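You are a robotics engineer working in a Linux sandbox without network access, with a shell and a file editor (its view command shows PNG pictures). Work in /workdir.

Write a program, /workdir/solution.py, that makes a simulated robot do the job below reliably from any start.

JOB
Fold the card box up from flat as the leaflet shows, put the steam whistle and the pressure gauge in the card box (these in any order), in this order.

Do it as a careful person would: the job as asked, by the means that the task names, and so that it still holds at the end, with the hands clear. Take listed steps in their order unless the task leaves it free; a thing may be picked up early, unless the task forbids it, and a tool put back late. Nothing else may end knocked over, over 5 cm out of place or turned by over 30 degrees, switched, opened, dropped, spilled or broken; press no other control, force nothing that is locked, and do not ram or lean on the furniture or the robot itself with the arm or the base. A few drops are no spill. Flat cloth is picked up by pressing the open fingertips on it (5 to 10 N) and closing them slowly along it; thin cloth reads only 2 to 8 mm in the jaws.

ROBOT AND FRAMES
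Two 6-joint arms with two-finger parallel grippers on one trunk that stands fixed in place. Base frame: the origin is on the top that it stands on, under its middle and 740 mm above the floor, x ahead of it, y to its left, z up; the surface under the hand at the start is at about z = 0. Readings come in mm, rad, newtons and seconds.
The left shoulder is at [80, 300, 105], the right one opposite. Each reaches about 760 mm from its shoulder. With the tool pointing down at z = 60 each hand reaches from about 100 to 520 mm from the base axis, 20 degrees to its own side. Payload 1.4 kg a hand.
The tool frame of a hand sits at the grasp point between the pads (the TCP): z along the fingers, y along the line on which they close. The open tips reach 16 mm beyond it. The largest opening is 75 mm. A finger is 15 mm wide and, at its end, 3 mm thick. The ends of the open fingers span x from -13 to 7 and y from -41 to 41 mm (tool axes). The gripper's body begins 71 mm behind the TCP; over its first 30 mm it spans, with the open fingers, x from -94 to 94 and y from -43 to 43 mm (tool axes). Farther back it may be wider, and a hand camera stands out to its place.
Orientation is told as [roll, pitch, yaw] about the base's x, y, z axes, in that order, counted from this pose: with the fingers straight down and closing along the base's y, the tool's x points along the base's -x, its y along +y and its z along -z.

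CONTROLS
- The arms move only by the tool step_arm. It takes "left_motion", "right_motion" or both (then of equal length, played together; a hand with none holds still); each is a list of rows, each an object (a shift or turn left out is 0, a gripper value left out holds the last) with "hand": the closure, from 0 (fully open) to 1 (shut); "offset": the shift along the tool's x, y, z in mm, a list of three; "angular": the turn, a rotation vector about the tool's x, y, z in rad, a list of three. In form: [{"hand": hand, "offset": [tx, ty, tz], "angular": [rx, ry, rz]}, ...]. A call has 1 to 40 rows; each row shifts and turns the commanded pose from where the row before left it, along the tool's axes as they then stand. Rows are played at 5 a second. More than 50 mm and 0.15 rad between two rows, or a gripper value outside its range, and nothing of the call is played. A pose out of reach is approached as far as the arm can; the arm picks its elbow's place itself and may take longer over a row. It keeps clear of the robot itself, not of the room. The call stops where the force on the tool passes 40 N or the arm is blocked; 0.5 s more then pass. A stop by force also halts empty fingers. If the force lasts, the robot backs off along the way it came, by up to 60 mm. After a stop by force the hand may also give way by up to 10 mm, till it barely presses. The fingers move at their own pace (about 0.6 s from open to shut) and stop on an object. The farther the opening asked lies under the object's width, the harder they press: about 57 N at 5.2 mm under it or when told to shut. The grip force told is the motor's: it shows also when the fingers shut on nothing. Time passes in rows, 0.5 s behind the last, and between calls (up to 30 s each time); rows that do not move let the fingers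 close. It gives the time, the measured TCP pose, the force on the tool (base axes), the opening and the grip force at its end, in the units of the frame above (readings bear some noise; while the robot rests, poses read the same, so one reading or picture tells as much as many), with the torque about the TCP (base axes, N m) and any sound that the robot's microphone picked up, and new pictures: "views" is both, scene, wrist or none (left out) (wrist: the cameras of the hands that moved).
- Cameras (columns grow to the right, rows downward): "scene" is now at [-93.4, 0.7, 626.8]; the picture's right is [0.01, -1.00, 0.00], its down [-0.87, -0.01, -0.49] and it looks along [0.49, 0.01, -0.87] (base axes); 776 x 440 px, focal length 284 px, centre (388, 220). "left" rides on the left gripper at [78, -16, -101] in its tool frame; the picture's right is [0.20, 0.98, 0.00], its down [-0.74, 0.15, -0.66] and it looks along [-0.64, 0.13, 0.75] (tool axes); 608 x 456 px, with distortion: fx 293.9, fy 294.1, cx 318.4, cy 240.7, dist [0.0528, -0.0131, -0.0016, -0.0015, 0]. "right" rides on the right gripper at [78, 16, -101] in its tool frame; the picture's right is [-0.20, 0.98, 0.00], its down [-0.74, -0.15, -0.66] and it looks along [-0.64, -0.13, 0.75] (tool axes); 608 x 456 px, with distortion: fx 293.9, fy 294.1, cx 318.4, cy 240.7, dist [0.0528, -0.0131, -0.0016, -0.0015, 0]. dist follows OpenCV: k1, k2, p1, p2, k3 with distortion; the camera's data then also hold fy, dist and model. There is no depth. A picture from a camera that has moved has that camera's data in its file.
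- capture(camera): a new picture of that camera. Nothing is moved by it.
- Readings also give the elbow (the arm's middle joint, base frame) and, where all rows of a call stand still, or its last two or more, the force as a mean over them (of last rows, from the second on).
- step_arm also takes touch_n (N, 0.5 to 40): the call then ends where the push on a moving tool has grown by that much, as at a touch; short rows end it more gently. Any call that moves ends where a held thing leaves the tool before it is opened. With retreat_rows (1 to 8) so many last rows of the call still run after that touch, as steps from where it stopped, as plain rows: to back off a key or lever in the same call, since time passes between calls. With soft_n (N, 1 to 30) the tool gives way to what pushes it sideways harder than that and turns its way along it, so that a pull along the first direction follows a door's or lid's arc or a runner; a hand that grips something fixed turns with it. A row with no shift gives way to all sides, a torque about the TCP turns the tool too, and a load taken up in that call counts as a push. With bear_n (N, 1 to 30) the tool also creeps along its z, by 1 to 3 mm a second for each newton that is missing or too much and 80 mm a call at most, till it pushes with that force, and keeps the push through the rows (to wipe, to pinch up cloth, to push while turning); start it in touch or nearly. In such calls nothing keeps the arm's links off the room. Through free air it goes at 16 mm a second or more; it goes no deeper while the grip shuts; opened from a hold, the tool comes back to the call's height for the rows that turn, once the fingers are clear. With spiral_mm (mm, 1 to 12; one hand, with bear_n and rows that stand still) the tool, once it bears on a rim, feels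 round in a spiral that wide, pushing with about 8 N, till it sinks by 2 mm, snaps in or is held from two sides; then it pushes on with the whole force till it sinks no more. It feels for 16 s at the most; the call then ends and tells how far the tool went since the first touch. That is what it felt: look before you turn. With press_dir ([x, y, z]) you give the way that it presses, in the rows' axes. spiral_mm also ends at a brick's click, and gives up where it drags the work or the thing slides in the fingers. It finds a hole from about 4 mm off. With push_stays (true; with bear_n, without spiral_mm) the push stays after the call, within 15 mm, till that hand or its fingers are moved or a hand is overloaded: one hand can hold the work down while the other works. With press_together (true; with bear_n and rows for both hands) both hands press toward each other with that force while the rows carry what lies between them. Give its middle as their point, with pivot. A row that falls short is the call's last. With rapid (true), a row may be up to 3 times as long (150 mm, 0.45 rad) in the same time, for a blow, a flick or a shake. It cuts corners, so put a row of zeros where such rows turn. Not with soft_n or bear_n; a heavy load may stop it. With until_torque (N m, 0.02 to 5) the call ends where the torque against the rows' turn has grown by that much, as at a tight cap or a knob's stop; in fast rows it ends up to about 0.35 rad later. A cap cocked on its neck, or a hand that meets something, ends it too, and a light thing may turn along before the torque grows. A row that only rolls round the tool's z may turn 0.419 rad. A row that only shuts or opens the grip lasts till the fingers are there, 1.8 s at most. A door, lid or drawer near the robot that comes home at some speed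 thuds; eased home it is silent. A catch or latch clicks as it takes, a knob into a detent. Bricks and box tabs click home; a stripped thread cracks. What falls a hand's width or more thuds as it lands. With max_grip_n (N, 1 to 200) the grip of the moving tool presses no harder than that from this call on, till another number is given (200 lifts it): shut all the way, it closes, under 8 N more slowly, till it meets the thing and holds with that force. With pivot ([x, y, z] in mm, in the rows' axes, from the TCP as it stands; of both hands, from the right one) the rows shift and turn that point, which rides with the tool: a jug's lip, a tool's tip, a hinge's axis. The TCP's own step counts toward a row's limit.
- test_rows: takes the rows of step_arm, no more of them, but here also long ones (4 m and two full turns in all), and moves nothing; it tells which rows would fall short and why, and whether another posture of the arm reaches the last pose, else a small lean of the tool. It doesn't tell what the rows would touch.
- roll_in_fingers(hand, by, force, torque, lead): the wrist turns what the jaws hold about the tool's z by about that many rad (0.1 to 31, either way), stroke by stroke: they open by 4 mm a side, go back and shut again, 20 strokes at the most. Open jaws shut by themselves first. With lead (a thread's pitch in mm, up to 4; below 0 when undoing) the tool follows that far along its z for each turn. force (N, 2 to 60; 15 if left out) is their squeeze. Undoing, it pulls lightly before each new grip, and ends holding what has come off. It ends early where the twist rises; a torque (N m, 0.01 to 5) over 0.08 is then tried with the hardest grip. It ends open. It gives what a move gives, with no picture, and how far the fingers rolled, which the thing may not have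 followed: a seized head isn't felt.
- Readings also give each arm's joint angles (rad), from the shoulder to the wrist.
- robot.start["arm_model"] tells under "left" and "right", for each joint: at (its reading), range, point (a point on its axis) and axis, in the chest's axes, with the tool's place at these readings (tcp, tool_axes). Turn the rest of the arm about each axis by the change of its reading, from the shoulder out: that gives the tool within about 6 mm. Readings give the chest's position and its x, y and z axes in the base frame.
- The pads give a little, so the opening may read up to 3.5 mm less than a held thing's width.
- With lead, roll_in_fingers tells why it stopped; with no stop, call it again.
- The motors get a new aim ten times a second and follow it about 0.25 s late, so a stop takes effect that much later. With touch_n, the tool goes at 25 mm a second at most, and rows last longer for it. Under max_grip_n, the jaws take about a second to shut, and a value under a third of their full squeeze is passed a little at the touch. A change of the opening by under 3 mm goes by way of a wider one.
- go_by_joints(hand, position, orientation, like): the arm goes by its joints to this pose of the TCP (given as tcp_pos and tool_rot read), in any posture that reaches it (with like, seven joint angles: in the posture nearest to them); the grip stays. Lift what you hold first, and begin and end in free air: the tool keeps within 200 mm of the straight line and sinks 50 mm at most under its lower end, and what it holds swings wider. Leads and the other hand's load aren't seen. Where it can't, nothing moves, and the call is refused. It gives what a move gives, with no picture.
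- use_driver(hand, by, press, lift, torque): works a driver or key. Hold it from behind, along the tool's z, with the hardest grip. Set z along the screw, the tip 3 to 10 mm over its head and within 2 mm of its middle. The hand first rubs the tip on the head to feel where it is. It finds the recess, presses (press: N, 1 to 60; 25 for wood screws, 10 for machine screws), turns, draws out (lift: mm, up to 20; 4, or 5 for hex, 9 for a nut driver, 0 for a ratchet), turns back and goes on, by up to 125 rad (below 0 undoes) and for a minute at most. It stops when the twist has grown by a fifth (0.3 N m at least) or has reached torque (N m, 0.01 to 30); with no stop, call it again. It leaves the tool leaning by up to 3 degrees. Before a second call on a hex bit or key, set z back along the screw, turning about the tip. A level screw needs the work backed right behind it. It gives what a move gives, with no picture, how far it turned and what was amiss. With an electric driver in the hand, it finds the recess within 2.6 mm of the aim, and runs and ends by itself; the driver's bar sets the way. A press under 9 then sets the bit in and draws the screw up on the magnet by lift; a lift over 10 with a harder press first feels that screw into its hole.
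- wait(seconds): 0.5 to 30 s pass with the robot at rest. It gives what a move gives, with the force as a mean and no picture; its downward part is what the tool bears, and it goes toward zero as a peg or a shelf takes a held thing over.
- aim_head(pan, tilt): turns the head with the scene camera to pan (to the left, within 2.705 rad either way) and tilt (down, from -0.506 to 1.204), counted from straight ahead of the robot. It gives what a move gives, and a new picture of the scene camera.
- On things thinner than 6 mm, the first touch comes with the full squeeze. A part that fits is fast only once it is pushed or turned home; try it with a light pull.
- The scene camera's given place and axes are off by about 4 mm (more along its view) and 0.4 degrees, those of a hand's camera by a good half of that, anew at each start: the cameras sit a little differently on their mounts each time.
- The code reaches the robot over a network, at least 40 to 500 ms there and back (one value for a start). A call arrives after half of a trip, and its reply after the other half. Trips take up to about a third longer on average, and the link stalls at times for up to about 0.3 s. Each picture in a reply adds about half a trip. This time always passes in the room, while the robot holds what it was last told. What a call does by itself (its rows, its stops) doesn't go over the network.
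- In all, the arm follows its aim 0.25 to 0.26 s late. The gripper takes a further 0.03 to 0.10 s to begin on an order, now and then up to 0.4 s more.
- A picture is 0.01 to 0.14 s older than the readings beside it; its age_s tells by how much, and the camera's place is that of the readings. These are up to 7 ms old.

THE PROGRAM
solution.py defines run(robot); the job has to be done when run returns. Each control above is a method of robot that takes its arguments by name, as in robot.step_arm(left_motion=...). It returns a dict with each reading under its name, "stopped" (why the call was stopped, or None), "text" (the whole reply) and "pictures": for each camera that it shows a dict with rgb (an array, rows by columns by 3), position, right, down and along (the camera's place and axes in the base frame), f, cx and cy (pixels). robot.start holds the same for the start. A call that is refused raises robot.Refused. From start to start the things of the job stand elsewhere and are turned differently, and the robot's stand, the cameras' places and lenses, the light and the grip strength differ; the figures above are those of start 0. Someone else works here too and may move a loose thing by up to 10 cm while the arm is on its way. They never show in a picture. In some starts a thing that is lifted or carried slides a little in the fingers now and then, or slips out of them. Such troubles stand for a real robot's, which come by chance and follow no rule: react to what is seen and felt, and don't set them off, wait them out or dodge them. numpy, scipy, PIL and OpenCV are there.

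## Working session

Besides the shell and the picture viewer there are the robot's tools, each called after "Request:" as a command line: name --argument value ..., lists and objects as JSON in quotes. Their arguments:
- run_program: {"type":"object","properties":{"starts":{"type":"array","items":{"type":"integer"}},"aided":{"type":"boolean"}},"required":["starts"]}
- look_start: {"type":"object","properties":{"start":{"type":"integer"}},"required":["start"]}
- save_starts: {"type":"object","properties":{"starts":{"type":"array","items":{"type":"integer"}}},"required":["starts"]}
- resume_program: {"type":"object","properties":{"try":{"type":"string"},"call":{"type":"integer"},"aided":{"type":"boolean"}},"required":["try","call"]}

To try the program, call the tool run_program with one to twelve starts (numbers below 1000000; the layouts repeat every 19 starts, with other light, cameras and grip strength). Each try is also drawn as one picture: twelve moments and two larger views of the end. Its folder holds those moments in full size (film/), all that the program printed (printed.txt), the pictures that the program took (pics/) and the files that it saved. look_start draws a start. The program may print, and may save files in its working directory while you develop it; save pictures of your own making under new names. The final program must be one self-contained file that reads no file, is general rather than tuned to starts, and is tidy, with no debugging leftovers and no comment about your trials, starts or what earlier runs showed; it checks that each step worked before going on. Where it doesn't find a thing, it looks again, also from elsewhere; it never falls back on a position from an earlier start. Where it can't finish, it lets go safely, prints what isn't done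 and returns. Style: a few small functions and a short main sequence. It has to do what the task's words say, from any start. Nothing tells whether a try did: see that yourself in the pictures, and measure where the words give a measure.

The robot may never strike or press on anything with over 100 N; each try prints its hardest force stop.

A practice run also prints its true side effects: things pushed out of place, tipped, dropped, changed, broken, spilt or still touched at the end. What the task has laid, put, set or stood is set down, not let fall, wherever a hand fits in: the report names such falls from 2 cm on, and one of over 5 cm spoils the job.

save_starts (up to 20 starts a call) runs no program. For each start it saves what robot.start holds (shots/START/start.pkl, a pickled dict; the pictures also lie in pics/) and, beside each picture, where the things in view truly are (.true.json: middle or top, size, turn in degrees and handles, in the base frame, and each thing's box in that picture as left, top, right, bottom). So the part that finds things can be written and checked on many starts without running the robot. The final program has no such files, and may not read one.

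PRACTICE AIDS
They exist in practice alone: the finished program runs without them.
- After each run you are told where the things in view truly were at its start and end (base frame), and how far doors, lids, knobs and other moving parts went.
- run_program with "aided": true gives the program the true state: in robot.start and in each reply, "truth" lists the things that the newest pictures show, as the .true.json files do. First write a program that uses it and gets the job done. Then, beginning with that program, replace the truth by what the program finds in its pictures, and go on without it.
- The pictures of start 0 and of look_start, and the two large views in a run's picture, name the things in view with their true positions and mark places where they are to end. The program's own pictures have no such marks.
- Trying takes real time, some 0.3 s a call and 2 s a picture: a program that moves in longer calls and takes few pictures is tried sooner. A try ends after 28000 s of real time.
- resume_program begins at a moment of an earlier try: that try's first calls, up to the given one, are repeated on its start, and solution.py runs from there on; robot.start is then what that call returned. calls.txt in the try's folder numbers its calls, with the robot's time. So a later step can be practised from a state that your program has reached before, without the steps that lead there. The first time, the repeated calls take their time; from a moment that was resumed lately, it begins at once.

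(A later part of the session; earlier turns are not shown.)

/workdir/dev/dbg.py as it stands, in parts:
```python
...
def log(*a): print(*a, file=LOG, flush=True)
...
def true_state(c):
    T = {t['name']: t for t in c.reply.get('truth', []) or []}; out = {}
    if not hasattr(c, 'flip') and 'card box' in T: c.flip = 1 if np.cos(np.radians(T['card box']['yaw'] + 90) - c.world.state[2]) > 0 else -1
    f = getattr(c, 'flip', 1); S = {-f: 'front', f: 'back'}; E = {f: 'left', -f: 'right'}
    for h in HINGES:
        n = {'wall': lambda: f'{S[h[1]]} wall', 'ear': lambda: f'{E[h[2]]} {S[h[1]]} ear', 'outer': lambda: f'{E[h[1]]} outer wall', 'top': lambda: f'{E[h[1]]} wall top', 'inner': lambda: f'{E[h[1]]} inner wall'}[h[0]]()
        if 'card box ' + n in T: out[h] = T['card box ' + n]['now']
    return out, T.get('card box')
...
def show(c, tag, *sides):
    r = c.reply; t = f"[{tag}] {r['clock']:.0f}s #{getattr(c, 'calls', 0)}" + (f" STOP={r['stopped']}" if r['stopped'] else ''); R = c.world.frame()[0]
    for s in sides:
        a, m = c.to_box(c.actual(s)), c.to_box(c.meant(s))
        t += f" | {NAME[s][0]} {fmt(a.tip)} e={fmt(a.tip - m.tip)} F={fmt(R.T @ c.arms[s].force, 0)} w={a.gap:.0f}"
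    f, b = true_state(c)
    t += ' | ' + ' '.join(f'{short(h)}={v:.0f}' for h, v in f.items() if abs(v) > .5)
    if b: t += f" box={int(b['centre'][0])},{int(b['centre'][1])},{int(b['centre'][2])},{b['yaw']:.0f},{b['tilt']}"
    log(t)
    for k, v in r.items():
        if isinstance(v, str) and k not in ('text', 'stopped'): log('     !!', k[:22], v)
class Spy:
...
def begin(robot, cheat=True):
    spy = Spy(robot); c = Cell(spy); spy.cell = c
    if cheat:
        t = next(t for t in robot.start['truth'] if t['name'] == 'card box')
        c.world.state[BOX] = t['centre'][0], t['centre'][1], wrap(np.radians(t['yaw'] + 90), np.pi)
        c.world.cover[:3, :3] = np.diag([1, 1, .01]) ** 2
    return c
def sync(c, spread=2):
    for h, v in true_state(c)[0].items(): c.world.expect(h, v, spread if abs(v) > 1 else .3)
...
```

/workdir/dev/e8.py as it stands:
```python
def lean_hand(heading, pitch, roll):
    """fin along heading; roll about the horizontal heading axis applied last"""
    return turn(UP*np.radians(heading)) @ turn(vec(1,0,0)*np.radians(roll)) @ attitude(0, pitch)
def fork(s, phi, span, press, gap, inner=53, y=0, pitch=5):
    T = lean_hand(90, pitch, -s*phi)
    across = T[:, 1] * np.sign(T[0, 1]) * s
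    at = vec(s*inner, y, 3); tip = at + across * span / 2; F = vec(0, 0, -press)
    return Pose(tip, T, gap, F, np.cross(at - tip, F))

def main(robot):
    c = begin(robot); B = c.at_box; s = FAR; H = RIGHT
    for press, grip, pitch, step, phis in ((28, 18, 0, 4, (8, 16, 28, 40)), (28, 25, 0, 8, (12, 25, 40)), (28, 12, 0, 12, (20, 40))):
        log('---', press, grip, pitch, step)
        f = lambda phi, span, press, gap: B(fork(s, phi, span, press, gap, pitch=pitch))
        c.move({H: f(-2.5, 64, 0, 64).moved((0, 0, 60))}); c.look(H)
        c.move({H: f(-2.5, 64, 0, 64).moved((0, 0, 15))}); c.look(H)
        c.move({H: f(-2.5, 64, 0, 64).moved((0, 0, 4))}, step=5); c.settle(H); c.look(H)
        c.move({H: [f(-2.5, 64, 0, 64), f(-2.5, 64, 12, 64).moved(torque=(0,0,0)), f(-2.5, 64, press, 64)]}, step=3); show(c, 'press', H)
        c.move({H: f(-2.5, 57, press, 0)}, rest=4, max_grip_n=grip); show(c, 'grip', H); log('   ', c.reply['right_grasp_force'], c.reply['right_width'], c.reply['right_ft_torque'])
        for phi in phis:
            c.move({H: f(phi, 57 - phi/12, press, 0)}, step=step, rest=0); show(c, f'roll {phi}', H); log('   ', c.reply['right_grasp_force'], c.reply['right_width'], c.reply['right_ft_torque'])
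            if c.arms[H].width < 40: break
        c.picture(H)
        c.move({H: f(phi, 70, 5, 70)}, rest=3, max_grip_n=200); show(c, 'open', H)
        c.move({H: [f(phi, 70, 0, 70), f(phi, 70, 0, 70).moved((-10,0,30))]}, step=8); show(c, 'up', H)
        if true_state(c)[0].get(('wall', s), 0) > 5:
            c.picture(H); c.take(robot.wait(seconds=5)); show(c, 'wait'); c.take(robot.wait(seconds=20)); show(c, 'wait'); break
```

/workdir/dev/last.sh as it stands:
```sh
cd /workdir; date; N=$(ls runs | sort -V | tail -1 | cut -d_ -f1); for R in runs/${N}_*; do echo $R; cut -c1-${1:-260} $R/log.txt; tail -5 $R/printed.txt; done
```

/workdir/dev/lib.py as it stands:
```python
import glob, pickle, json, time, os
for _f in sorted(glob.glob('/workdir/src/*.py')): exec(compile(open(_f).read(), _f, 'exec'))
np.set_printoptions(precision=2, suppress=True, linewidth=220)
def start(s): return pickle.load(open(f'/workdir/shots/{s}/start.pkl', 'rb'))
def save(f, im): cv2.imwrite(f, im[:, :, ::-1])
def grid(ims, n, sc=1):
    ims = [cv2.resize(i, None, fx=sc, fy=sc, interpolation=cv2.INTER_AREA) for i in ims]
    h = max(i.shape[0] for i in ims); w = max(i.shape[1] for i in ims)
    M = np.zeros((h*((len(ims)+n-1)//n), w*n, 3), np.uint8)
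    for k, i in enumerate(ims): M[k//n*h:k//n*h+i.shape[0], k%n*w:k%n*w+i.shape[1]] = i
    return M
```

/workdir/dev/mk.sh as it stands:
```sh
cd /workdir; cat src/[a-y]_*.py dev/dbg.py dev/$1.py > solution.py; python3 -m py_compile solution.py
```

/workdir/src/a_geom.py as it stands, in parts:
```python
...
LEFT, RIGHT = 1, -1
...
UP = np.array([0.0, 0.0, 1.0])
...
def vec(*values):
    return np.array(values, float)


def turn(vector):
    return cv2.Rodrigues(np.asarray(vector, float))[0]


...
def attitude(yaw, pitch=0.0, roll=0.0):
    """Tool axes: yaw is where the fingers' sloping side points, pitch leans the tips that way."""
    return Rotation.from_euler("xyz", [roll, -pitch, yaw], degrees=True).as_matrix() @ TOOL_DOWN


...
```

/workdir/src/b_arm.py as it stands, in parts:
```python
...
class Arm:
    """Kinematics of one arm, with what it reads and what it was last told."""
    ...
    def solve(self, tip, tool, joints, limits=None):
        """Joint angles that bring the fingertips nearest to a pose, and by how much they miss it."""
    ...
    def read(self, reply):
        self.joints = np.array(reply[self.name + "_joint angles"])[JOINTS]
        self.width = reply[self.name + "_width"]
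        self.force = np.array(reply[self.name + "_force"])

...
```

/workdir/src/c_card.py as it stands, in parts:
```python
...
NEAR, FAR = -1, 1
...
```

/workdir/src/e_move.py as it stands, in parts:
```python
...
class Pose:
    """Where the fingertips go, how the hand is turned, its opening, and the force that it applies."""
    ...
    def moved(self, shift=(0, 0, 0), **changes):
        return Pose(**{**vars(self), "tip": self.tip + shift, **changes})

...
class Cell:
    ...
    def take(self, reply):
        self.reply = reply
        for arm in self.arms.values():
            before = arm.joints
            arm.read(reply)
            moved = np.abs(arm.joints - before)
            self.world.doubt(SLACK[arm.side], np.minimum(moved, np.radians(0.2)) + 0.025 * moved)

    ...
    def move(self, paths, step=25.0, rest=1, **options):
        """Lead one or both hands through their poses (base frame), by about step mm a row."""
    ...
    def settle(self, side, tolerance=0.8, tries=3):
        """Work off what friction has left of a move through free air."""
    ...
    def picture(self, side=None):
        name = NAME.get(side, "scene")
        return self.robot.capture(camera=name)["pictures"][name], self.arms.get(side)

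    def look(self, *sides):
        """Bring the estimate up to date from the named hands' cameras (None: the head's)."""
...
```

```bash
cd /workdir; sh dev/last.sh
```

```text
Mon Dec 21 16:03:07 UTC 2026
runs/011_start0
--- 28 18 0 4
[press] 13s #10 | r (83.8,1.1,0.2) e=(-1.1,1.1,-1.5) F=(1,-0,29) w=64 |  box=286,-50,2,-73,0
[grip] 15s #11 | r (80.3,0.6,0.1) e=(-1.2,0.7,-1.6) F=(-2,-0,26) w=56 |  box=286,-50,2,-73,0
    15.3 55.8 [-0.23, 0.74, -0.04]
[roll 8] 17s #12 | r (75.4,-1.8,2.2) e=(-5.4,-1.8,-4.7) F=(0,-0,26) w=56 | F=12 box=286,-50,2,-73,0
    15.2 55.5 [-0.24, 0.85, -0.03]
[roll 16] 19s #13 | r (72.5,-4.3,3.9) e=(-7.2,-4.3,-6.8) F=(1,-1,27) w=55 | F=21 box=286,-50,2,-73,0
    14.7 54.6 [-0.19, 0.75, 0.01]
[roll 28] 20s #14 | r (58.7,-7.4,0.6) e=(-18.5,-7.4,-15.3) F=(-1,-1,24) w=28 | F=4 box=286,-49,2,-73,0
    0.2 27.8 [0.04, 0.17, 0.0]
[open] 23s #16 | r (81.4,-5.3,14.8) e=(-2.5,-5.3,-4.7) F=(-1,-1,4) w=69 | F=4 box=286,-49,2,-73,0
[up] 25s #17 | r (74.5,1.5,47.9) e=(0.2,-1.4,-1.5) F=(-0,-0,-0) w=69 | F=4 box=286,-49,2,-73,0
--- 28 25 0 8
    c.move({H: f(-2.5, 64, 0, 64).moved((0, 0, 60))}); c.look(H)
    ~~~~~~^^^^^^^^^^^^^^^^^^^^^^^^^^^^^^^^^^^^^^^^^^^
  File "solution.py", line 559, in move
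    raise Trouble(f"a pose is out of the {NAME[side]} arm's reach")
<run_path>.Trouble: a pose is out of the right arm's reach
```

```bash
cd /workdir; python3 - <<'E'
s=open('dev/e8.py').read()
s=s[:s.index('def main')]+'''
def main(robot):
    c = begin(robot); B = c.at_box; H = RIGHT
    g = lambda: log('      grip', c.reply['right_grasp_force'], c.reply['right_width'], c.reply['right_ft_torque'])
    for s, press, grip, step, first in ((FAR, 26, 17, 12, 30), (NEAR, 20, 13, 12, 22)):
        log('---', s, press, grip, step)
        f = lambda phi, span, press, gap, pitch=0: B(fork(s, phi, span, press, gap, pitch=pitch, inner=54))
        c.move({H: f(-2.5, 64, 0, 64, 10).moved((0, 0, 70))}); c.look(H)
        c.move({H: f(-2.5, 64, 0, 64).moved((0, 0, 15))}); c.look(H)
        c.move({H: f(-2.5, 64, 0, 64).moved((0, 0, 4))}, step=5); c.settle(H); c.look(H)
        c.move({H: [f(-2.5, 64, 0, 64), f(-2.5, 64, 12, 64).moved(torque=(0,0,0)), f(-2.5, 64, press, 64)]}, step=3); show(c, 'press', H)
        w = 56
        for phi in (first, 30, 30, 30):
            c.move({H: [f(-2.5, x, press, x) for x in np.linspace(64, w+4, int((60-w)/8)+2)] + [f(-2.5, w, press, 0)]}, rest=3, max_grip_n=grip); show(c, 'grip', H); g()
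            w = c.arms[H].width
            if w < 20: phi = 18
            c.move({H: f(phi, w, press, 0)}, step=step, rest=0); show(c, f'roll {phi}', H); g()
            a = true_state(c)[0].get(('wall', s), 0); w = c.arms[H].width
            c.move({H: [f(phi/2, w, press, w)] + [f(-2.5, x, press, x) for x in np.linspace(w, 64, int((64-w)/8)+2)]}, step=step, rest=1); show(c, 'back', H)
            a = true_state(c)[0].get(('wall', s), 0)
            if a > 80: break
            w = 7.5 + 48*np.cos(np.radians(a + 2.5)) + 1.5*np.sin(np.radians(a)); grip = 9; press = 18
        c.move({H: [f(-2.5, 64, 0, 64), f(-2.5, 64, 0, 64, 10).moved((0,0,60))]}, step=15); show(c, 'up', H)
        c.picture(H); c.take(robot.wait(seconds=15)); show(c, 'wait')
    c.picture()
'''
open('dev/e8.py','w').write(s)
E
sh dev/mk.sh e8
```

```text
(no output)
```

Request:
run_program --starts '[0]' --aided true

```text
start 0: the program ran to its end; ended at 116 s after 51 calls; force stops 1, the hardest at 40 N; side effects: none; picture: runs/012_start0/film.png
truly, at the start (base frame, mm): card box middle [286.0, -50.0, 2.0], turned -73.0 degrees; steam whistle middle [429.0, 269.0, 14.0], turned 179.0 degrees; card box inside top [290.0, -49.0, 3.0], turned -73.0 degrees; pressure gauge middle [302.0, -314.0, 12.0], turned -52.0 degrees; card box right inner wall middle [335.0, -214.0, 2.0], turned to 0.0 degrees (shut 90.0, open 0.0); card box right wall top middle [327.0, -189.0, 2.0], turned to 0.0 degrees (shut 90.0, open 0.0); card box right outer wall middle [319.0, -162.0, 2.0], turned to 0.0 degrees (shut 90.0, open 0.0); card box right back ear middle [400.0, -138.0, 2.0], turned to 0.0 degrees (shut 90.0, open 0.0); card box right front ear middle [238.0, -186.0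, 2.0], turned to 0.0 degrees (shut 90.0, open 0.0); card box left back ear middle [333.0, 86.0, 2.0], turned to 0.0 degrees (shut 90.0, open 0.0); card box left inner wall middle [237.0, 115.0, 2.0], turned to 0.0 degrees (shut 90.0, open 0.0); card box left wall top middle [244.0, 89.0, 2.0], turned to 0.0 degrees (shut 90.0, open 0.0); card box back wall middle [368.0, -25.0, 2.0], turned to 0.0 degrees (shut 90.0, open 0.0); card box left outer wall middle [252.0, 63.0, 2.0], turned to 0.0 degrees (shut 90.0, open 0.0); card box front wall middle [204.0, -74.0, 2.0], turned to 0.0 degrees (shut 90.0, open 0.0); box leaflet middle [605.0, 37.0, 133.0], turned -88.0 degrees
truly, at the end (base frame, mm): card box middle [285.0, -45.0, 2.0], turned -72.0 degrees; steam whistle middle [429.0, 269.0, 14.0], turned 179.0 degrees; card box inside top [289.0, -43.0, 3.0], turned -72.0 degrees; pressure gauge middle [302.0, -314.0, 12.0], turned -52.0 degrees; card box front wall middle [204.0, -71.0, 7.0], turned to 12.9 degrees (shut 90.0, open 0.0); card box right front ear middle [242.0, -182.0, 7.0], turned to 0.1 degrees (shut 90.0, open 0.0); card box left front ear middle [169.0, 40.0, 7.0], turned to 0.0 degrees (shut 90.0, open 0.0); card box right outer wall middle [322.0, -156.0, 2.0], turned to 0.9 degrees (shut 90.0, open 0.0); card box left outer wall middle [249.0, 67.0, 2.0], turned to 0.9 degrees (shut 90.0, open 0.0); card box right wall top middle [330.0, -182.0, 2.0], turned to -0.0 degrees (shut 90.0, open 0.0); card box back wall middle [367.0, -18.0, 3.0], turned to 3.8 degrees (shut 90.0, open 0.0); card box left wall top middle [240.0, 93.0, 2.0], turned to -0.0 degrees (shut 90.0, open 0.0); card box right inner wall middle [339.0, -208.0, 3.0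], turned to -0.0 degrees (shut 90.0, open 0.0); card box left inner wall middle [232.0, 119.0, 3.0], turned to -0.0 degrees (shut 90.0, open 0.0); card box left back ear middle [329.0, 93.0, 3.0], turned to 0.3 degrees (shut 90.0, open 0.0); box leaflet middle [605.0, 37.0, 133.0], turned -88.0 degrees
truly, parts that move: card box right inner wall turns from 90 (shut) to 0 (open) degrees: 0 at the start, 0 to 0 on the way, -0 at the end; card box right wall top turns from 90 (shut) to 0 (open) degrees: 0 at the start, 0 to 0 on the way, -0 at the end; card box right outer wall turns from 90 (shut) to 0 (open) degrees: 0 at the start, 0 to 1.8 on the way, 0.9 at the end; card box right back ear turns from 90 (shut) to 0 (open) degrees: 0 at the start, 0 to 0.4 on the way, 0.4 at the end; card box right front ear turns from 90 (shut) to 0 (open) degrees: 0 at the start, 0 to 0.1 on the way, 0.1 at the end; card box left back ear turns from 90 (shut) to 0 (open) degrees: 0 at the start, 0 to 0.3 on the way, 0.3 at the end; card box left inner wall turns from 90 (shut) to 0 (open) degrees: 0 at the start, 0 to 0 on the way, -0 at the end; card box left wall top turns from 90 (shut) to 0 (open) degrees: 0 at the start, 0 to 0 on the way, -0 at the end
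```

```bash
cd /workdir; sh dev/last.sh
```

```text
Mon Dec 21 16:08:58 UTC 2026
runs/012_start0
--- 1 26 17 12
[press] 13s #10 | r (87.1,1.9,0.1) e=(1.1,1.9,-1.5) F=(0,-1,26) w=64 |  box=286,-50,2,-73,0
[grip] 15s #11 | r (80.6,1.6,-0.4) e=(-1.4,1.6,-2.2) F=(-0,-0,26) w=53 |  box=286,-50,2,-73,0
      grip 15.7 53.4 [-0.25, 0.66, -0.01]
[roll 30] 17s #12 | r (63.1,-5.7,2.6) e=(-14.0,-5.7,-13.8) F=(-0,-2,22) w=30 | F=4 box=287,-49,2,-74,0
      grip 0.0 30.3 [0.02, 0.19, 0.07]
[back] 20s #13 | r (75.4,1.1,3.0) e=(-10.6,1.1,1.4) F=(-10,0,25) w=63 | F=3 box=292,-46,5,-74,3
[grip] 23s #14 | r (87.9,2.1,1.5) e=(6.2,2.1,-0.3) F=(-1,-0,16) w=30 | F=2 box=291,-46,4,-74,2
      grip 5.3 30.5 [-0.05, -0.01, 0.0]
[roll 30] 25s #15 | r (64.7,-2.4,-3.0) e=(-2.5,-2.4,-13.6) F=(4,-1,11) w=0 | F=3 box=290,-45,3,-73,2
      grip 43.6 0.0 [0.03, -0.1, -0.01]
[back] 29s #16 | r (100.1,5.4,2.5) e=(14.1,5.4,0.9) F=(-2,-1,17) w=64 | F=4 box=287,-46,5,-73,4
[grip] 31s #17 | r (89.1,5.9,1.8) e=(7.5,5.9,0.0) F=(-2,-2,17) w=41 | F=4 box=287,-46,5,-73,4
      grip 6.7 40.9 [-0.05, 0.02, 0.02]
[roll 30] 33s #18 | r (70.1,-1.6,0.6) e=(-1.6,-1.6,-12.6) F=(1,-1,12) w=14 | F=4 or=1 box=288,-45,5,-73,3
      grip 0.1 13.9 [0.0, -0.07, -0.02]
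[back] 36s #19 | r (101.5,6.4,2.3) e=(15.6,6.4,0.7) F=(-2,0,17) w=64 | F=4 ol=1 or=1 box=286,-45,5,-73,3
[grip] 39s #20 | r (88.8,7.4,1.7) e=(7.2,7.4,-0.1) F=(-1,0,18) w=40 | F=3 ol=1 or=1 box=287,-45,5,-73,3
      grip 5.8 39.7 [-0.11, 0.04, -0.07]
[roll 30] 41s #21 | r (65.5,-0.3,-3.0) e=(-5.7,-0.3,-15.9) F=(2,-1,9) w=0 | F=3 ol=1 or=1 box=288,-44,4,-73,3
      grip 0.0 0.1 [0.04, -0.08, 0.01]
[back] 44s #22 | r (101.3,7.1,2.7) e=(15.3,7.1,1.1) F=(-1,-1,16) w=64 | F=4 ol=1 or=1 box=287,-45,5,-72,3
[up] 47s #23 | r (86.2,0.8,60.0) e=(0.2,0.8,-1.6) F=(-0,-0,-1) w=64 | F=4 ol=1 or=1 box=286,-45,2,-72,0
[wait] 63s #24 | F=4 ol=1 or=1 box=286,-45,2,-72,0
--- -1 20 13 12
[press] 74s #34 | r (-89.1,0.6,0.9) e=(-3.1,0.6,-0.7) F=(2,1,25) w=64 | F=4 ol=1 or=1 box=286,-45,2,-72,0
[grip] 75s #35 | r (-86.6,0.6,0.9) e=(-4.6,0.6,-0.8) F=(-2,-0,21) w=54 | F=4 or=1 box=284,-46,2,-72,0
      grip 14.9 53.9 [0.16, -0.4, 0.01]
[roll 22] 77s #36 | r (-83.0,5.1,17.9) e=(-4.0,5.1,4.8) F=(-3,1,22) w=51 | N=27 F=4 or=1 box=284,-46,2,-72,0
      grip 11.2 51.4 [0.16, -0.65, 0.06]
[back] 79s #37 | r (-92.4,1.5,1.6) e=(-6.5,1.5,0.0) F=(3,2,21) w=64 | N=8 F=4 or=1 box=284,-46,2,-72,0
[grip] 81s #38 STOP=stopped in row 6 (right hand): the force on the tool passed its limit at 40 N (the readings are from after the stop); the commanded pose is now the measured one | r (-89.0,-1.7,2.8) e=(0.0,0.0,0.0) F=(-0,1,0) w=50 | N=8 F=4 or=1 box=283,-46
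     !! stops so far 1, the hardest at 40 N
     !! stopped in row 6 (righ the force on the tool passed its limit at 40 N (the readings are from after the stop); the commanded pose is now the measured one
      grip 0.1 50.0 [0.01, -0.01, -0.02]
[roll 30] 83s #39 | r (-83.3,5.3,22.3) e=(-7.7,5.3,6.8) F=(-5,0,21) w=44 | N=40 F=4 or=1 box=285,-45,2,-72,0
     !! stops so far 1, the hardest at 40 N
      grip 6.6 44.3 [0.2, -0.52, 0.08]
[back] 85s #40 | r (-99.0,0.0,2.0) e=(-13.0,0.1,0.4) F=(-2,1,20) w=64 | N=12 F=4 ol=1 or=1 box=284,-45,8,-72,6
     !! stops so far 1, the hardest at 40 N
[grip] 87s #41 | r (-89.6,-0.0,1.9) e=(-8.4,0.0,0.1) F=(-1,0,19) w=45 | N=12 F=4 ol=1 or=1 box=284,-45,8,-72,7
     !! stops so far 1, the hardest at 40 N
      grip 15.8 45.2 [0.12, -0.48, -0.08]
[roll 30] 89s #42 | r (-83.0,4.9,22.2) e=(-9.4,4.9,7.9) F=(-3,-1,21) w=45 | N=38 F=4 ol=1 or=1 box=285,-45,2,-72,0
     !! stops so far 1, the hardest at 40 N
      grip 10.0 44.8 [0.22, -0.49, 0.06]
[back] 91s #43 | r (-99.3,0.3,1.9) e=(-13.3,0.3,0.3) F=(-1,0,20) w=64 | N=13 F=4 ol=2 or=2 box=284,-45,9,-72,7
     !! stops so far 1, the hardest at 40 N
[grip] 93s #44 | r (-90.2,-0.3,1.6) e=(-9.2,-0.3,-0.2) F=(-2,1,19) w=45 | N=13 F=4 ol=2 or=2 box=284,-45,10,-72,8
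     !! stops so far 1, the hardest at 40 N
      grip 15.8 45.1 [0.15, -0.46, -0.03]
[roll 30] 95s #45 | r (-83.2,5.2,22.2) e=(-9.7,5.2,7.9) F=(-4,1,21) w=45 | N=38 F=4 ol=1 or=1 box=284,-45,2,-72,0
     !! stops so far 1, the hardest at 40 N
      grip 9.9 44.9 [0.21, -0.48, 0.05]
[back] 98s #46 | r (-99.9,0.5,1.9) e=(-13.9,0.5,0.3) F=(-2,0,19) w=63 | N=13 F=4 ol=2 or=2 box=283,-45,10,-72,8
     !! stops so far 1, the hardest at 40 N
[up] 100s #47 | r (-85.1,2.0,61.7) e=(0.9,2.0,0.1) F=(0,1,-1) w=64 | N=13 F=4 ol=1 or=1 box=285,-45,2,-72,0
     !! stops so far 1, the hardest at 40 N
[wait] 116s #48 | N=13 F=4 ol=1 or=1 box=285,-45,2,-72,0
     !! stops so far 1, the hardest at 40 N
```

```bash
cd /workdir; python3 - <<'E'
s=open('dev/dbg.py').read()
s=s.replace("""(f" STOP={r['stopped']}" if r['stopped'] else '')""","""(f" STOP={r['stopped'][:70]}" if r['stopped'] else '')""")
s=s.replace("if isinstance(v, str) and k not in ('text', 'stopped')","if isinstance(v, str) and k not in ('text', 'stopped') and not k.startswith('stop')")
s=s.replace("if abs(v) > .5)","if abs(v) > 1.5)")
open('dev/dbg.py','w').write(s)
s=open('dev/e8.py').read()
s=s[:s.index('def main')]+'''
def pusher(s, a, y=-60, F=3.0):
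    al = np.radians(a); rad = vec(s*np.cos(al), 0, np.sin(al)); tan = vec(-s*np.sin(al), 0, np.cos(al)); hinge = vec(s*61.5, y, 1.5)
    if a < 90:
        E = hinge + 48*rad; p = E + vec(s*(3.5 + 1.5*np.sin(al)), 0, -min(E[2]-1.5, 12)); force = vec(-s, 0, 0.5*np.cos(al)) * F * (1 + np.cos(al)*.7)
    else:
        p = hinge + 36*rad - 1.5*tan + vec(s*3, 0, 0); force = tan*F*1.3
    return Pose(p, lean_hand(90, 15, s*10*np.cos(np.radians(min(a, 90)))), 0, force)
def main(robot):
    c = begin(robot); B = c.at_box; H = RIGHT; s = NEAR; press = 24
    f = lambda phi, span, press, gap, pitch=0: B(fork(s, phi, span, press, gap, pitch=pitch, inner=52))
    c.move({H: f(-2.5, 66, 0, 66, 10).moved((0, 0, 70))}); c.look(H)
    c.move({H: f(-2.5, 66, 0, 66).moved((0, 0, 15))}); c.look(H)
    c.move({H: f(-2.5, 66, 0, 66).moved((0, 0, 4))}, step=5); c.settle(H); c.look(H)
    c.move({H: [f(-2.5, 66, 0, 66), f(-2.5, 66, 12, 66).moved(torque=(0,0,0)), f(-2.5, 66, press, 66)]}, step=3); show(c, 'press', H)
    c.move({H: f(-2.5, 58, press, 0)}, rest=3, max_grip_n=13); show(c, 'grip', H)
    c.move({H: f(20, 56, press, 0)}, step=12, rest=0); show(c, 'roll', H)
    c.move({H: [f(20, 66, 8, 66), f(20, 66, 0, 66), f(15, 66, 0, 66).moved((0,0,15)), f(0, 66, 0, 66, 15).moved((0,-60,50))]}, step=15); show(c, 'up', H); c.picture(H); show(c, 'up', H)
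    sync(c)
    hold = Pose((0, 70, 3), attitude(-85, 30))
    c.move({LEFT: B(hold.moved((0, 0, 50))), RIGHT: B(pusher(s, 5, F=0).moved((-10, 0, 40)))}); log(c.look(LEFT, RIGHT))
    c.move({LEFT: B(hold.moved((0, 0, 8))), RIGHT: B(pusher(s, 5, F=0).moved((-6, 0, 6)))}); log(c.look(LEFT, RIGHT))
    c.move({LEFT: [B(hold), B(hold.moved(force=(0, 0, -18)))]}, step=5); show(c, 'hold', LEFT)
    for top, wait in ((45, 0), (45, 15), (60, 0), (90, 0), (90, 15), (115, 0), (135, 0), (150, 0)):
        a0 = true_state(c)[0][('wall', s)]
        c.move({RIGHT: [B(pusher(s, min(a0, 85), F=0).moved((-8, 0, 0)))] + [B(pusher(s, a)) for a in np.arange(top, a0, -6)[::-1]]}, step=6); show(c, f'push {top}', RIGHT)
        if wait: c.take(robot.wait(seconds=wait)); show(c, 'held', RIGHT)
        a = true_state(c)[0][('wall', s)]
        c.move({RIGHT: [B(pusher(s, x, F=0).moved((-4, 0, 0))) for x in np.arange(a, a/3, -12)] + [B(pusher(s, a/3, F=0).moved((-12, 0, 0)))]}, step=12); show(c, '   free', RIGHT)
        if top in (90, 150): c.take(robot.wait(seconds=10)); show(c, '   later'); c.picture(RIGHT)
    c.picture(); c.picture(LEFT)
'''
open('dev/e9.py','w').write(s)
E
sh dev/mk.sh e9
```

```text
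(no output)
```

Request:
run_program --starts '[0]' --aided true

```text
start 0: the program ran to its end; ended at 141 s after 47 calls; force stops 0; side effects: kit box is still touched; picture: runs/013_start0/film.png
truly, at the start (base frame, mm): card box middle [286.0, -50.0, 2.0], turned -73.0 degrees; steam whistle middle [429.0, 269.0, 14.0], turned 179.0 degrees; card box inside top [290.0, -49.0, 3.0], turned -73.0 degrees; pressure gauge middle [302.0, -314.0, 12.0], turned -52.0 degrees; card box right inner wall middle [335.0, -214.0, 2.0], turned to 0.0 degrees (shut 90.0, open 0.0); card box right wall top middle [327.0, -189.0, 2.0], turned to 0.0 degrees (shut 90.0, open 0.0); card box right outer wall middle [319.0, -162.0, 2.0], turned to 0.0 degrees (shut 90.0, open 0.0); card box right back ear middle [400.0, -138.0, 2.0], turned to 0.0 degrees (shut 90.0, open 0.0); card box right front ear middle [238.0, -186.0, 2.0], turned to 0.0 degrees (shut 90.0, open 0.0); card box left back ear middle [333.0, 86.0, 2.0], turned to 0.0 degrees (shut 90.0, open 0.0); card box left inner wall middle [237.0, 115.0, 2.0], turned to 0.0 degrees (shut 90.0, open 0.0); card box left wall top middle [244.0, 89.0, 2.0], turned to 0.0 degrees (shut 90.0, open 0.0); card box back wall middle [368.0, -25.0, 2.0], turned to 0.0 degrees (shut 90.0, open 0.0); card box left outer wall middle [252.0, 63.0, 2.0], turned to 0.0 degrees (shut 90.0, open 0.0); card box front wall middle [204.0, -74.0, 2.0], turned to 0.0 degrees (shut 90.0, open 0.0); box leaflet middle [605.0, 37.0, 133.0], turned -88.0 degrees
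truly, at the end (base frame, mm): card box middle [301.0, -47.0, 2.0], turned -65.0 degrees; steam whistle middle [429.0, 269.0, 14.0], turned 179.0 degrees; card box inside top [304.0, -45.0, 3.0], turned -65.0 degrees; pressure gauge middle [302.0, -314.0, 12.0], turned -52.0 degrees; card box left outer wall middle [251.0, 59.0, 2.0], turned to 0.6 degrees (shut 90.0, open 0.0); card box left wall top middle [240.0, 84.0, 2.0], turned to -0.0 degrees (shut 90.0, open 0.0); card box front wall middle [223.0, -83.0, 4.0], turned to 6.9 degrees (shut 90.0, open 0.0); card box left inner wall middle [229.0, 109.0, 2.0], turned to -0.0 degrees (shut 90.0, open 0.0); card box left front ear middle [175.0, 24.0, 4.0], turned to 0.4 degrees (shut 90.0, open 0.0); card box left back ear middle [328.0, 94.0, 2.0], turned to 1.2 degrees (shut 90.0, open 0.0); card box right front ear middle [274.0, -188.0, 4.0], turned to -0.0 degrees (shut 90.0, open 0.0); card box back wall middle [378.0, -11.0, 2.0], turned to 0.1 degrees (shut 90.0, open 0.0); card box right outer wall middle [350.0, -154.0, 2.0], turned to 0.2 degrees (shut 90.0, open 0.0); card box right wall top middle [362.0, -179.0, 2.0], turned to -0.0 degrees (shut 90.0, open 0.0); card box right inner wall middle [373.0, -203.0, 2.0], turned to -0.0 degrees (shut 90.0, open 0.0); card box right back ear middle [426.0, -118.0, 2.0], turned to -0.0 degrees (shut 90.0, open 0.0)
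truly, parts that move: card box right inner wall turns from 90 (shut) to 0 (open) degrees: 0 at the start, 0 to 0 on the way, -0 at the end; card box right wall top turns from 90 (shut) to 0 (open) degrees: 0 at the start, 0 to 0 on the way, -0 at the end; card box right outer wall turns from 90 (shut) to 0 (open) degrees: 0 at the start, 0 to 0.2 on the way, 0.2 at the end; card box right back ear turns from 90 (shut) to 0 (open) degrees: 0 at the start, 0 to 0 on the way, -0 at the end; card box right front ear turns from 90 (shut) to 0 (open) degrees: 0 at the start, 0 to 0 on the way, -0 at the end; card box left back ear turns from 90 (shut) to 0 (open) degrees: 0 at the start, 0 to 1.9 on the way, 1.2 at the end; card box left inner wall turns from 90 (shut) to 0 (open) degrees: 0 at the start, 0 to 0 on the way, -0 at the end; card box left wall top turns from 90 (shut) to 0 (open) degrees: 0 at the start, 0 to 0 on the way, -0 at the end
```

```bash
cd /workdir; sh dev/last.sh
```

```text
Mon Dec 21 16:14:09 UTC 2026
runs/013_start0
[press] 13s #10 | r (-87.3,-3.0,-1.1) e=(-2.3,-3.0,-2.7) F=(2,-1,26) w=66 |  box=286,-50,2,-73,0
[grip] 14s #11 | r (-83.1,-1.7,0.7) e=(-2.1,-1.7,-1.1) F=(-1,-1,23) w=59 |  box=285,-50,2,-73,0
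[roll] 16s #12 | r (-79.8,2.5,15.5) e=(-1.5,2.5,3.0) F=(-5,0,27) w=57 | N=28 box=285,-50,2,-73,0
[up] 19s #13 | r (-101.6,-55.9,53.3) e=(1.2,1.4,0.3) F=(1,2,1) w=66 | N=8 box=285,-50,2,-73,0
[up] 19s #14 | r (-101.6,-55.9,53.3) e=(1.2,1.4,0.3) F=(1,2,1) w=66 | N=8 box=285,-50,2,-73,0
True
True
[hold] 28s #21 | l (-2.8,76.9,0.6) e=(-2.8,6.9,-2.4) F=(-0,0,22) w=0 | N=8 box=285,-50,2,-73,0
[push 45] 31s #22 | r (-97.1,-63.7,21.6) e=(2.9,-3.7,-1.8) F=(-4,-1,-3) w=0 | N=21 efl=2 ol=2 box=293,-49,5,-69,2
[   free] 32s #23 | r (-124.9,-60.7,1.7) e=(-0.0,-0.7,0.2) F=(2,0,-0) w=0 | N=9 box=293,-49,2,-69,0
[push 45] 35s #24 | r (-65.2,-50.0,37.1) e=(34.8,10.1,13.6) F=(-1,-0,-1) w=0 | N=10 box=296,-48,2,-68,0
[held] 51s #24 | r (-64.1,-49.9,38.0) e=(35.9,10.1,14.6) F=(-1,-0,0) w=0 | N=10 box=296,-48,2,-68,0
[   free] 52s #25 | r (-122.8,-60.2,1.8) e=(2.2,-0.2,0.3) F=(0,1,1) w=0 | N=10 box=296,-48,2,-68,0
[push 60] 55s #26 | r (-58.5,-51.6,41.0) e=(31.8,8.4,10.0) F=(-1,-0,-0) w=0 | N=10 box=298,-48,2,-66,0
[   free] 57s #27 | r (-124.4,-60.0,2.6) e=(0.6,-0.0,1.1) F=(1,1,0) w=0 | N=10 box=298,-48,2,-66,0
[push 90] 61s #28 | r (-36.5,-53.6,43.7) e=(29.5,6.4,6.2) F=(-2,0,-0) w=0 | N=10 box=299,-47,2,-66,0
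[   free] 63s #29 | r (-124.1,-60.1,1.6) e=(0.9,-0.1,0.1) F=(2,-0,0) w=0 | N=10 box=299,-47,2,-66,0
[   later] 74s #29 | N=10 box=299,-48,2,-66,0
[push 90] 78s #31 | r (-36.3,-52.9,43.3) e=(29.7,7.1,5.8) F=(-1,-0,-0) w=0 | N=10 box=300,-47,2,-66,0
[held] 94s #31 | r (-35.1,-52.5,44.5) e=(30.9,7.5,7.0) F=(-1,-0,-0) w=0 | N=10 box=300,-47,2,-66,0
[   free] 96s #32 | r (-122.4,-59.3,1.8) e=(2.7,0.7,0.3) F=(1,-0,0) w=0 | N=10 box=300,-47,2,-66,0
[   later] 106s #32 | N=10 box=300,-47,2,-66,0
[push 115] 112s #34 | r (-22.2,-54.1,38.3) e=(28.4,5.9,3.5) F=(-1,-0,-1) w=0 | N=10 box=301,-47,2,-65,0
[   free] 114s #35 | r (-124.1,-59.2,2.1) e=(0.9,0.8,0.6) F=(1,0,1) w=0 | N=9 box=301,-47,2,-65,0
[push 135] 119s #36 | r (-19.1,-55.4,28.5) e=(21.0,4.6,0.5) F=(-2,1,1) w=0 | N=9 box=301,-47,2,-65,0
[   free] 122s #37 | r (-122.0,-58.8,1.7) e=(3.0,1.2,0.2) F=(1,1,1) w=0 | N=7 box=301,-47,2,-65,0
[push 150] 128s #38 | r (-19.8,-56.7,19.1) e=(14.3,3.4,-1.7) F=(-0,-0,1) w=0 | N=7 box=301,-47,2,-65,0
[   free] 130s #39 | r (-122.1,-58.0,2.1) e=(2.9,2.0,0.6) F=(1,1,0) w=0 | N=7 box=301,-47,2,-65,0
[   later] 141s #39 | N=7 box=301,-47,2,-65,0
```

```bash
cd /workdir; cat > /tmp/t.py <<'E'
exec(open('/workdir/dev/lib.py').read()); exec(open('/workdir/dev/e8.py').read())
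arm=Arm(start(0),RIGHT); lim=arm.range+(0.04,-0.04)
def rng(p, heading, pitch):
    out=[]
    for sg in (1,-1):
        q=arm.solve(p, lean_hand(heading,pitch,0), arm.home, lim)[0]
        q=arm.solve(p, lean_hand(heading,pitch,0), q, lim)[0]; last=None
        for r in range(0,76,5):
            q,m=arm.solve(p, lean_hand(heading,pitch,sg*r), q, lim)
            if m>1: break
            last=sg*r
        out.append(last)
    return out
print(lean_hand(90,0,30)[:,2], lean_hand(0,0,30)[:,2])
for name,heading,pts in (('long',90,[(170,0),(220,0),(300,0),(340,0),(390,0),(220,50),(340,50)]),('end',0,[(280,-190),(280,-140),(280,-90),(230,-140),(330,-140),(280,90),(280,140)])):
  for p in pts:
    print(name,p,[ (pitch,rng(vec(*p,15),heading,pitch)) for pitch in (0,10,20,30)])
E
python3 /tmp/t.py
```

```text
[-0.5   0.   -0.87] [ 0.    0.5  -0.87]
long (170, 0) [(0, [40, -75]), (10, [50, -75]), (20, [60, -75]), (30, [70, -75])]
long (220, 0) [(0, [30, -75]), (10, [40, -75]), (20, [50, -75]), (30, [60, -75])]
long (300, 0) [(0, [15, -75]), (10, [25, -75]), (20, [35, -75]), (30, [45, -75])]
long (340, 0) [(0, [10, -75]), (10, [20, -75]), (20, [30, -75]), (30, [35, -75])]
long (390, 0) [(0, [5, -75]), (10, [10, -75]), (20, [20, -75]), (30, [25, -75])]
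long (220, 50) [(0, [25, -75]), (10, [35, -75]), (20, [50, -75]), (30, [60, -75])]
long (340, 50) [(0, [5, -75]), (10, [15, -75]), (20, [25, -75]), (30, [35, -75])]
end (280, -190) [(0, [75, -45]), (10, [75, -55]), (20, [75, -60]), (30, [75, -65])]
end (280, -140) [(0, [75, -35]), (10, [75, -45]), (20, [75, -50]), (30, [60, -55])]
end (280, -90) [(0, [75, -30]), (10, [75, -35]), (20, [75, -40]), (30, [60, -50])]
end (230, -140) [(0, [75, -40]), (10, [75, -45]), (20, [65, -50]), (30, [45, -55])]
end (330, -140) [(0, [75, -35]), (10, [75, -45]), (20, [75, -50]), (30, [75, -60])]
end (280, 90) [(0, [75, -5]), (10, [75, -10]), (20, [75, -15]), (30, [75, -20])]
end (280, 140) [(0, [None, None]), (10, [75, 0]), (20, [75, -5]), (30, [75, -10])]
```

```bash
cd /workdir; python3 - <<'E'
s=open('dev/e8.py').read()
s=s[:s.index('def main')]+'''
def pinch(s, a, r, gap, pitch, off=0, y=0):
    al = np.radians(a); rad = vec(s*np.cos(al), 0, np.sin(al)); tan = vec(-s*np.sin(al), 0, np.cos(al))
    return Pose(vec(s*61.5, y, 1.5) + r*rad + off*tan, lean_hand(90, pitch, -s*(a-90)), gap)
def main(robot):
    c = begin(robot); B = c.at_box; H = RIGHT; s = NEAR; press = 24; P = 15
    f = lambda phi, span, press, gap, pitch=0: B(fork(s, phi, span, press, gap, pitch=pitch, inner=48))
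    c.move({H: f(-2.5, 70, 0, 70, 10).moved((0, 0, 70))}); c.look(H)
    c.move({H: f(-2.5, 70, 0, 70).moved((0, 0, 15))}); c.look(H)
    c.move({H: f(-2.5, 70, 0, 70).moved((0, 0, 4))}, step=5); c.settle(H); c.look(H)
    c.move({H: [f(-2.5, 70, 0, 70), f(-2.5, 70, 12, 70).moved(torque=(0,0,0)), f(-2.5, 70, press, 70)]}, step=3); show(c, 'press', H)
    c.move({H: f(-2.5, 62, press, 0)}, rest=3, max_grip_n=13); show(c, 'grip', H)
    c.move({H: [f(20, 59, press, 0), f(36, 54, press, 0, 5)]}, step=12, rest=0); show(c, 'roll', H)
    c.move({H: [f(36, 66, 8, 66, 5), f(36, 66, 0, 66, 5), f(25, 66, 0, 66, 5).moved((0,0,15)), f(0, 66, 0, 66, 15).moved((-20,0,50))]}, step=15, max_grip_n=200); c.picture(H); show(c, 'up', H)
    sync(c); a0 = true_state(c)[0][('wall', s)]
    T = lean_hand(90, P, -45); up = vec(.707, 0, .707); E = vec(-61.5 - 48*np.cos(np.radians(a0)), 0, 48*np.sin(np.radians(a0)))
    low = vec(E[0] + E[2] - 4, 0, 4)
    p = Pose(low + up*12, T, 24)
    c.move({H: B(p.moved((-20, 0, 25)))}); log(c.look(H))
    c.move({H: B(p.moved((-18, 0, 2)))}, step=8); c.settle(H); log(c.look(H)); show(c, 'before', H)
    c.move({H: B(p)}, step=4); show(c, 'under', H); c.picture(H)
    r = 36
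    c.move({H: [B(Pose(low + up*8, T, 16)), B(Pose(low + up*6 + (3,0,4), T, 10)), B(pinch(s, 45, r, 0, P))]}, step=4, rest=3); show(c, 'pinch', H); c.picture(H)
    for top, wait in ((60, 0), (90, 0), (90, 15), (115, 0), (135, 0)):
        a = true_state(c)[0][('wall', s)]
        c.move({H: [B(pinch(s, x, r, 0, P)) for x in np.linspace(a, top, 2+int(abs(top-a)/7))]}, step=12); show(c, f'bend {top}', H); log('    ', c.reply['right_ft_torque'])
        if wait: c.take(robot.wait(seconds=wait)); show(c, 'held', H)
        if top < 90: continue
        c.move({H: [B(pinch(s, top, r, 30, P)), B(pinch(s, top - 20, 25, 50, P, -8)), B(pinch(s, top - 35, 25, 60, P, -10))]}, step=12); show(c, '   free', H)
        a = true_state(c)[0][('wall', s)]
        if top == 135: break
        a = max(a, 45); r = 22
        c.move({H: [B(pinch(s, a, r, 30, P)), B(pinch(s, a, r, 0, P))]}, rest=3); show(c, '   again', H)
    c.move({H: B(Pose((-80, 0, 70), lean_hand(90, 15, 0), 60))}); show(c, 'away'); c.take(robot.wait(seconds=20)); show(c, 'later')
    c.picture(); c.picture(H)
'''
open('dev/e10.py','w').write(s)
E
sh dev/mk.sh e10
```

```text
(no output)
```

Request:
run_program --starts '[0]' --aided true

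```text
start 0: the program crashed; ended at 13 s after 10 calls; force stops 0; side effects: kit box is still touched; kit box front is still touched; picture: runs/014_start0/film.png
truly, at the start (base frame, mm): card box middle [286.0, -50.0, 2.0], turned -73.0 degrees; steam whistle middle [429.0, 269.0, 14.0], turned 179.0 degrees; card box inside top [290.0, -49.0, 3.0], turned -73.0 degrees; pressure gauge middle [302.0, -314.0, 12.0], turned -52.0 degrees; card box right inner wall middle [335.0, -214.0, 2.0], turned to 0.0 degrees (shut 90.0, open 0.0); card box right wall top middle [327.0, -189.0, 2.0], turned to 0.0 degrees (shut 90.0, open 0.0); card box right outer wall middle [319.0, -162.0, 2.0], turned to 0.0 degrees (shut 90.0, open 0.0); card box right back ear middle [400.0, -138.0, 2.0], turned to 0.0 degrees (shut 90.0, open 0.0); card box right front ear middle [238.0, -186.0, 2.0], turned to 0.0 degrees (shut 90.0, open 0.0); card box left back ear middle [333.0, 86.0, 2.0], turned to 0.0 degrees (shut 90.0, open 0.0); card box left inner wall middle [237.0, 115.0, 2.0], turned to 0.0 degrees (shut 90.0, open 0.0); card box left wall top middle [244.0, 89.0, 2.0], turned to 0.0 degrees (shut 90.0, open 0.0); card box back wall middle [368.0, -25.0, 2.0], turned to 0.0 degrees (shut 90.0, open 0.0); card box left outer wall middle [252.0, 63.0, 2.0], turned to 0.0 degrees (shut 90.0, open 0.0); card box front wall middle [204.0, -74.0, 2.0], turned to 0.0 degrees (shut 90.0, open 0.0); box leaflet middle [605.0, 37.0, 133.0], turned -88.0 degrees
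truly, at the end (base frame, mm): card box middle [284.0, -50.0, 2.0], turned -73.0 degrees; steam whistle middle [429.0, 269.0, 14.0], turned 179.0 degrees; card box inside top [288.0, -49.0, 3.0], turned -73.0 degrees; pressure gauge middle [302.0, -314.0, 12.0], turned -52.0 degrees; card box front wall middle [202.0, -75.0, 2.0], turned to 0.0 degrees (shut 90.0, open 0.0); card box left front ear middle [170.0, 38.0, 2.0], turned to 0.1 degrees (shut 90.0, open 0.0); card box right front ear middle [237.0, -186.0, 2.0], turned to 0.1 degrees (shut 90.0, open 0.0); card box left outer wall middle [250.0, 63.0, 2.0], turned to 0.1 degrees (shut 90.0, open 0.0); card box right outer wall middle [317.0, -163.0, 2.0], turned to 0.0 degrees (shut 90.0, open 0.0); card box left wall top middle [242.0, 89.0, 2.0], turned to -0.0 degrees (shut 90.0, open 0.0); card box back wall middle [366.0, -25.0, 2.0], turned to -0.0 degrees (shut 90.0, open 0.0); card box left inner wall middle [235.0, 114.0, 2.0], turned to -0.0 degrees (shut 90.0, open 0.0); card box right inner wall middle [333.0, -215.0, 2.0], turned to -0.0 degrees (shut 90.0, open 0.0); card box left back ear middle [331.0, 86.0, 2.0], turned to -0.0 degrees (shut 90.0, open 0.0); box leaflet middle [605.0, 37.0, 133.0], turned -88.0 degrees
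truly, parts that move: card box right inner wall turns from 90 (shut) to 0 (open) degrees: 0 at the start, 0 to 0 on the way, -0 at the end; card box right wall top turns from 90 (shut) to 0 (open) degrees: 0 at the start, 0 to 0 on the way, -0 at the end; card box right outer wall turns from 90 (shut) to 0 (open) degrees: 0 at the start, 0 to 0 on the way, 0 at the end; card box right back ear turns from 90 (shut) to 0 (open) degrees: 0 at the start, 0 to 0 on the way, 0 at the end; card box right front ear turns from 90 (shut) to 0 (open) degrees: 0 at the start, 0 to 0.1 on the way, 0.1 at the end; card box left back ear turns from 90 (shut) to 0 (open) degrees: 0 at the start, 0 to 0 on the way, -0 at the end; card box left inner wall turns from 90 (shut) to 0 (open) degrees: 0 at the start, 0 to 0 on the way, -0 at the end; card box left wall top turns from 90 (shut) to 0 (open) degrees: 0 at the start, 0 to 0 on the way, -0 at the end
Traceback (most recent call last):
  File "solution.py", line 652, in run
    try: main(robot)
         ~~~~^^^^^^^
  File "solution.py", line 676, in main
    c.move({H: [f(20, 59, press, 0), f(36, 54, press, 0, 5)]}, step=12, rest=0); show(c, 'roll', H)
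    ~~~~~~^^^^^^^^^^^^^^^^^^^^^^^^^^^^^^^^^^^^^^^^^^^^^^^^^^^^^^^^^^^^^^^^^^^^^
  File "solution.py", line 559, in move
    raise Trouble(f"a pose is out of the {NAME[side]} arm's reach")
<run_path>.Trouble: a pose is out of the right arm's reach
```

```bash
cd /workdir; sh dev/last.sh
```

```text
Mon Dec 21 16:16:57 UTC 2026
runs/014_start0
[press] 12s #9 | r (-85.8,-0.7,-0.2) e=(-2.8,-0.7,-1.7) F=(4,0,27) w=69 |  box=286,-50,2,-73,0
[grip] 13s #10 | r (-81.5,0.5,0.9) e=(-2.6,0.6,-0.7) F=(-2,0,24) w=62 |  box=284,-50,2,-73,0
    c.move({H: [f(20, 59, press, 0), f(36, 54, press, 0, 5)]}, step=12, rest=0); show(c, 'roll', H)
    ~~~~~~^^^^^^^^^^^^^^^^^^^^^^^^^^^^^^^^^^^^^^^^^^^^^^^^^^^^^^^^^^^^^^^^^^^^^
  File "solution.py", line 559, in move
    raise Trouble(f"a pose is out of the {NAME[side]} arm's reach")
<run_path>.Trouble: a pose is out of the right arm's reach
```

```bash
cd /workdir; python3 - <<'E'
s=open('dev/dbg.py').read()
s=s.replace("""    try: main(robot)
""","""    try: main(robot)
    except Exception as e:
        import traceback; log('EXC', repr(e), [(f.name, f.lineno) for f in traceback.extract_tb(e.__traceback__)], traceback.extract_tb(e.__traceback__)[1].line[:150])
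""")
open('dev/dbg.py','w').write(s)
s=open('dev/e10.py').read()
s=s.replace("return turn(UP*np.radians(heading)) @ turn(vec(1,0,0)*np.radians(roll)) @ attitude(0, pitch)","return turn(vec(0,1,0)*np.radians(roll)) @ attitude(-90, pitch)")
s=s.replace("H = RIGHT","H = LEFT").replace("right_ft","left_ft")
open('dev/e10.py','w').write(s)
E
sh dev/mk.sh e10
```

```text
(no output)
```

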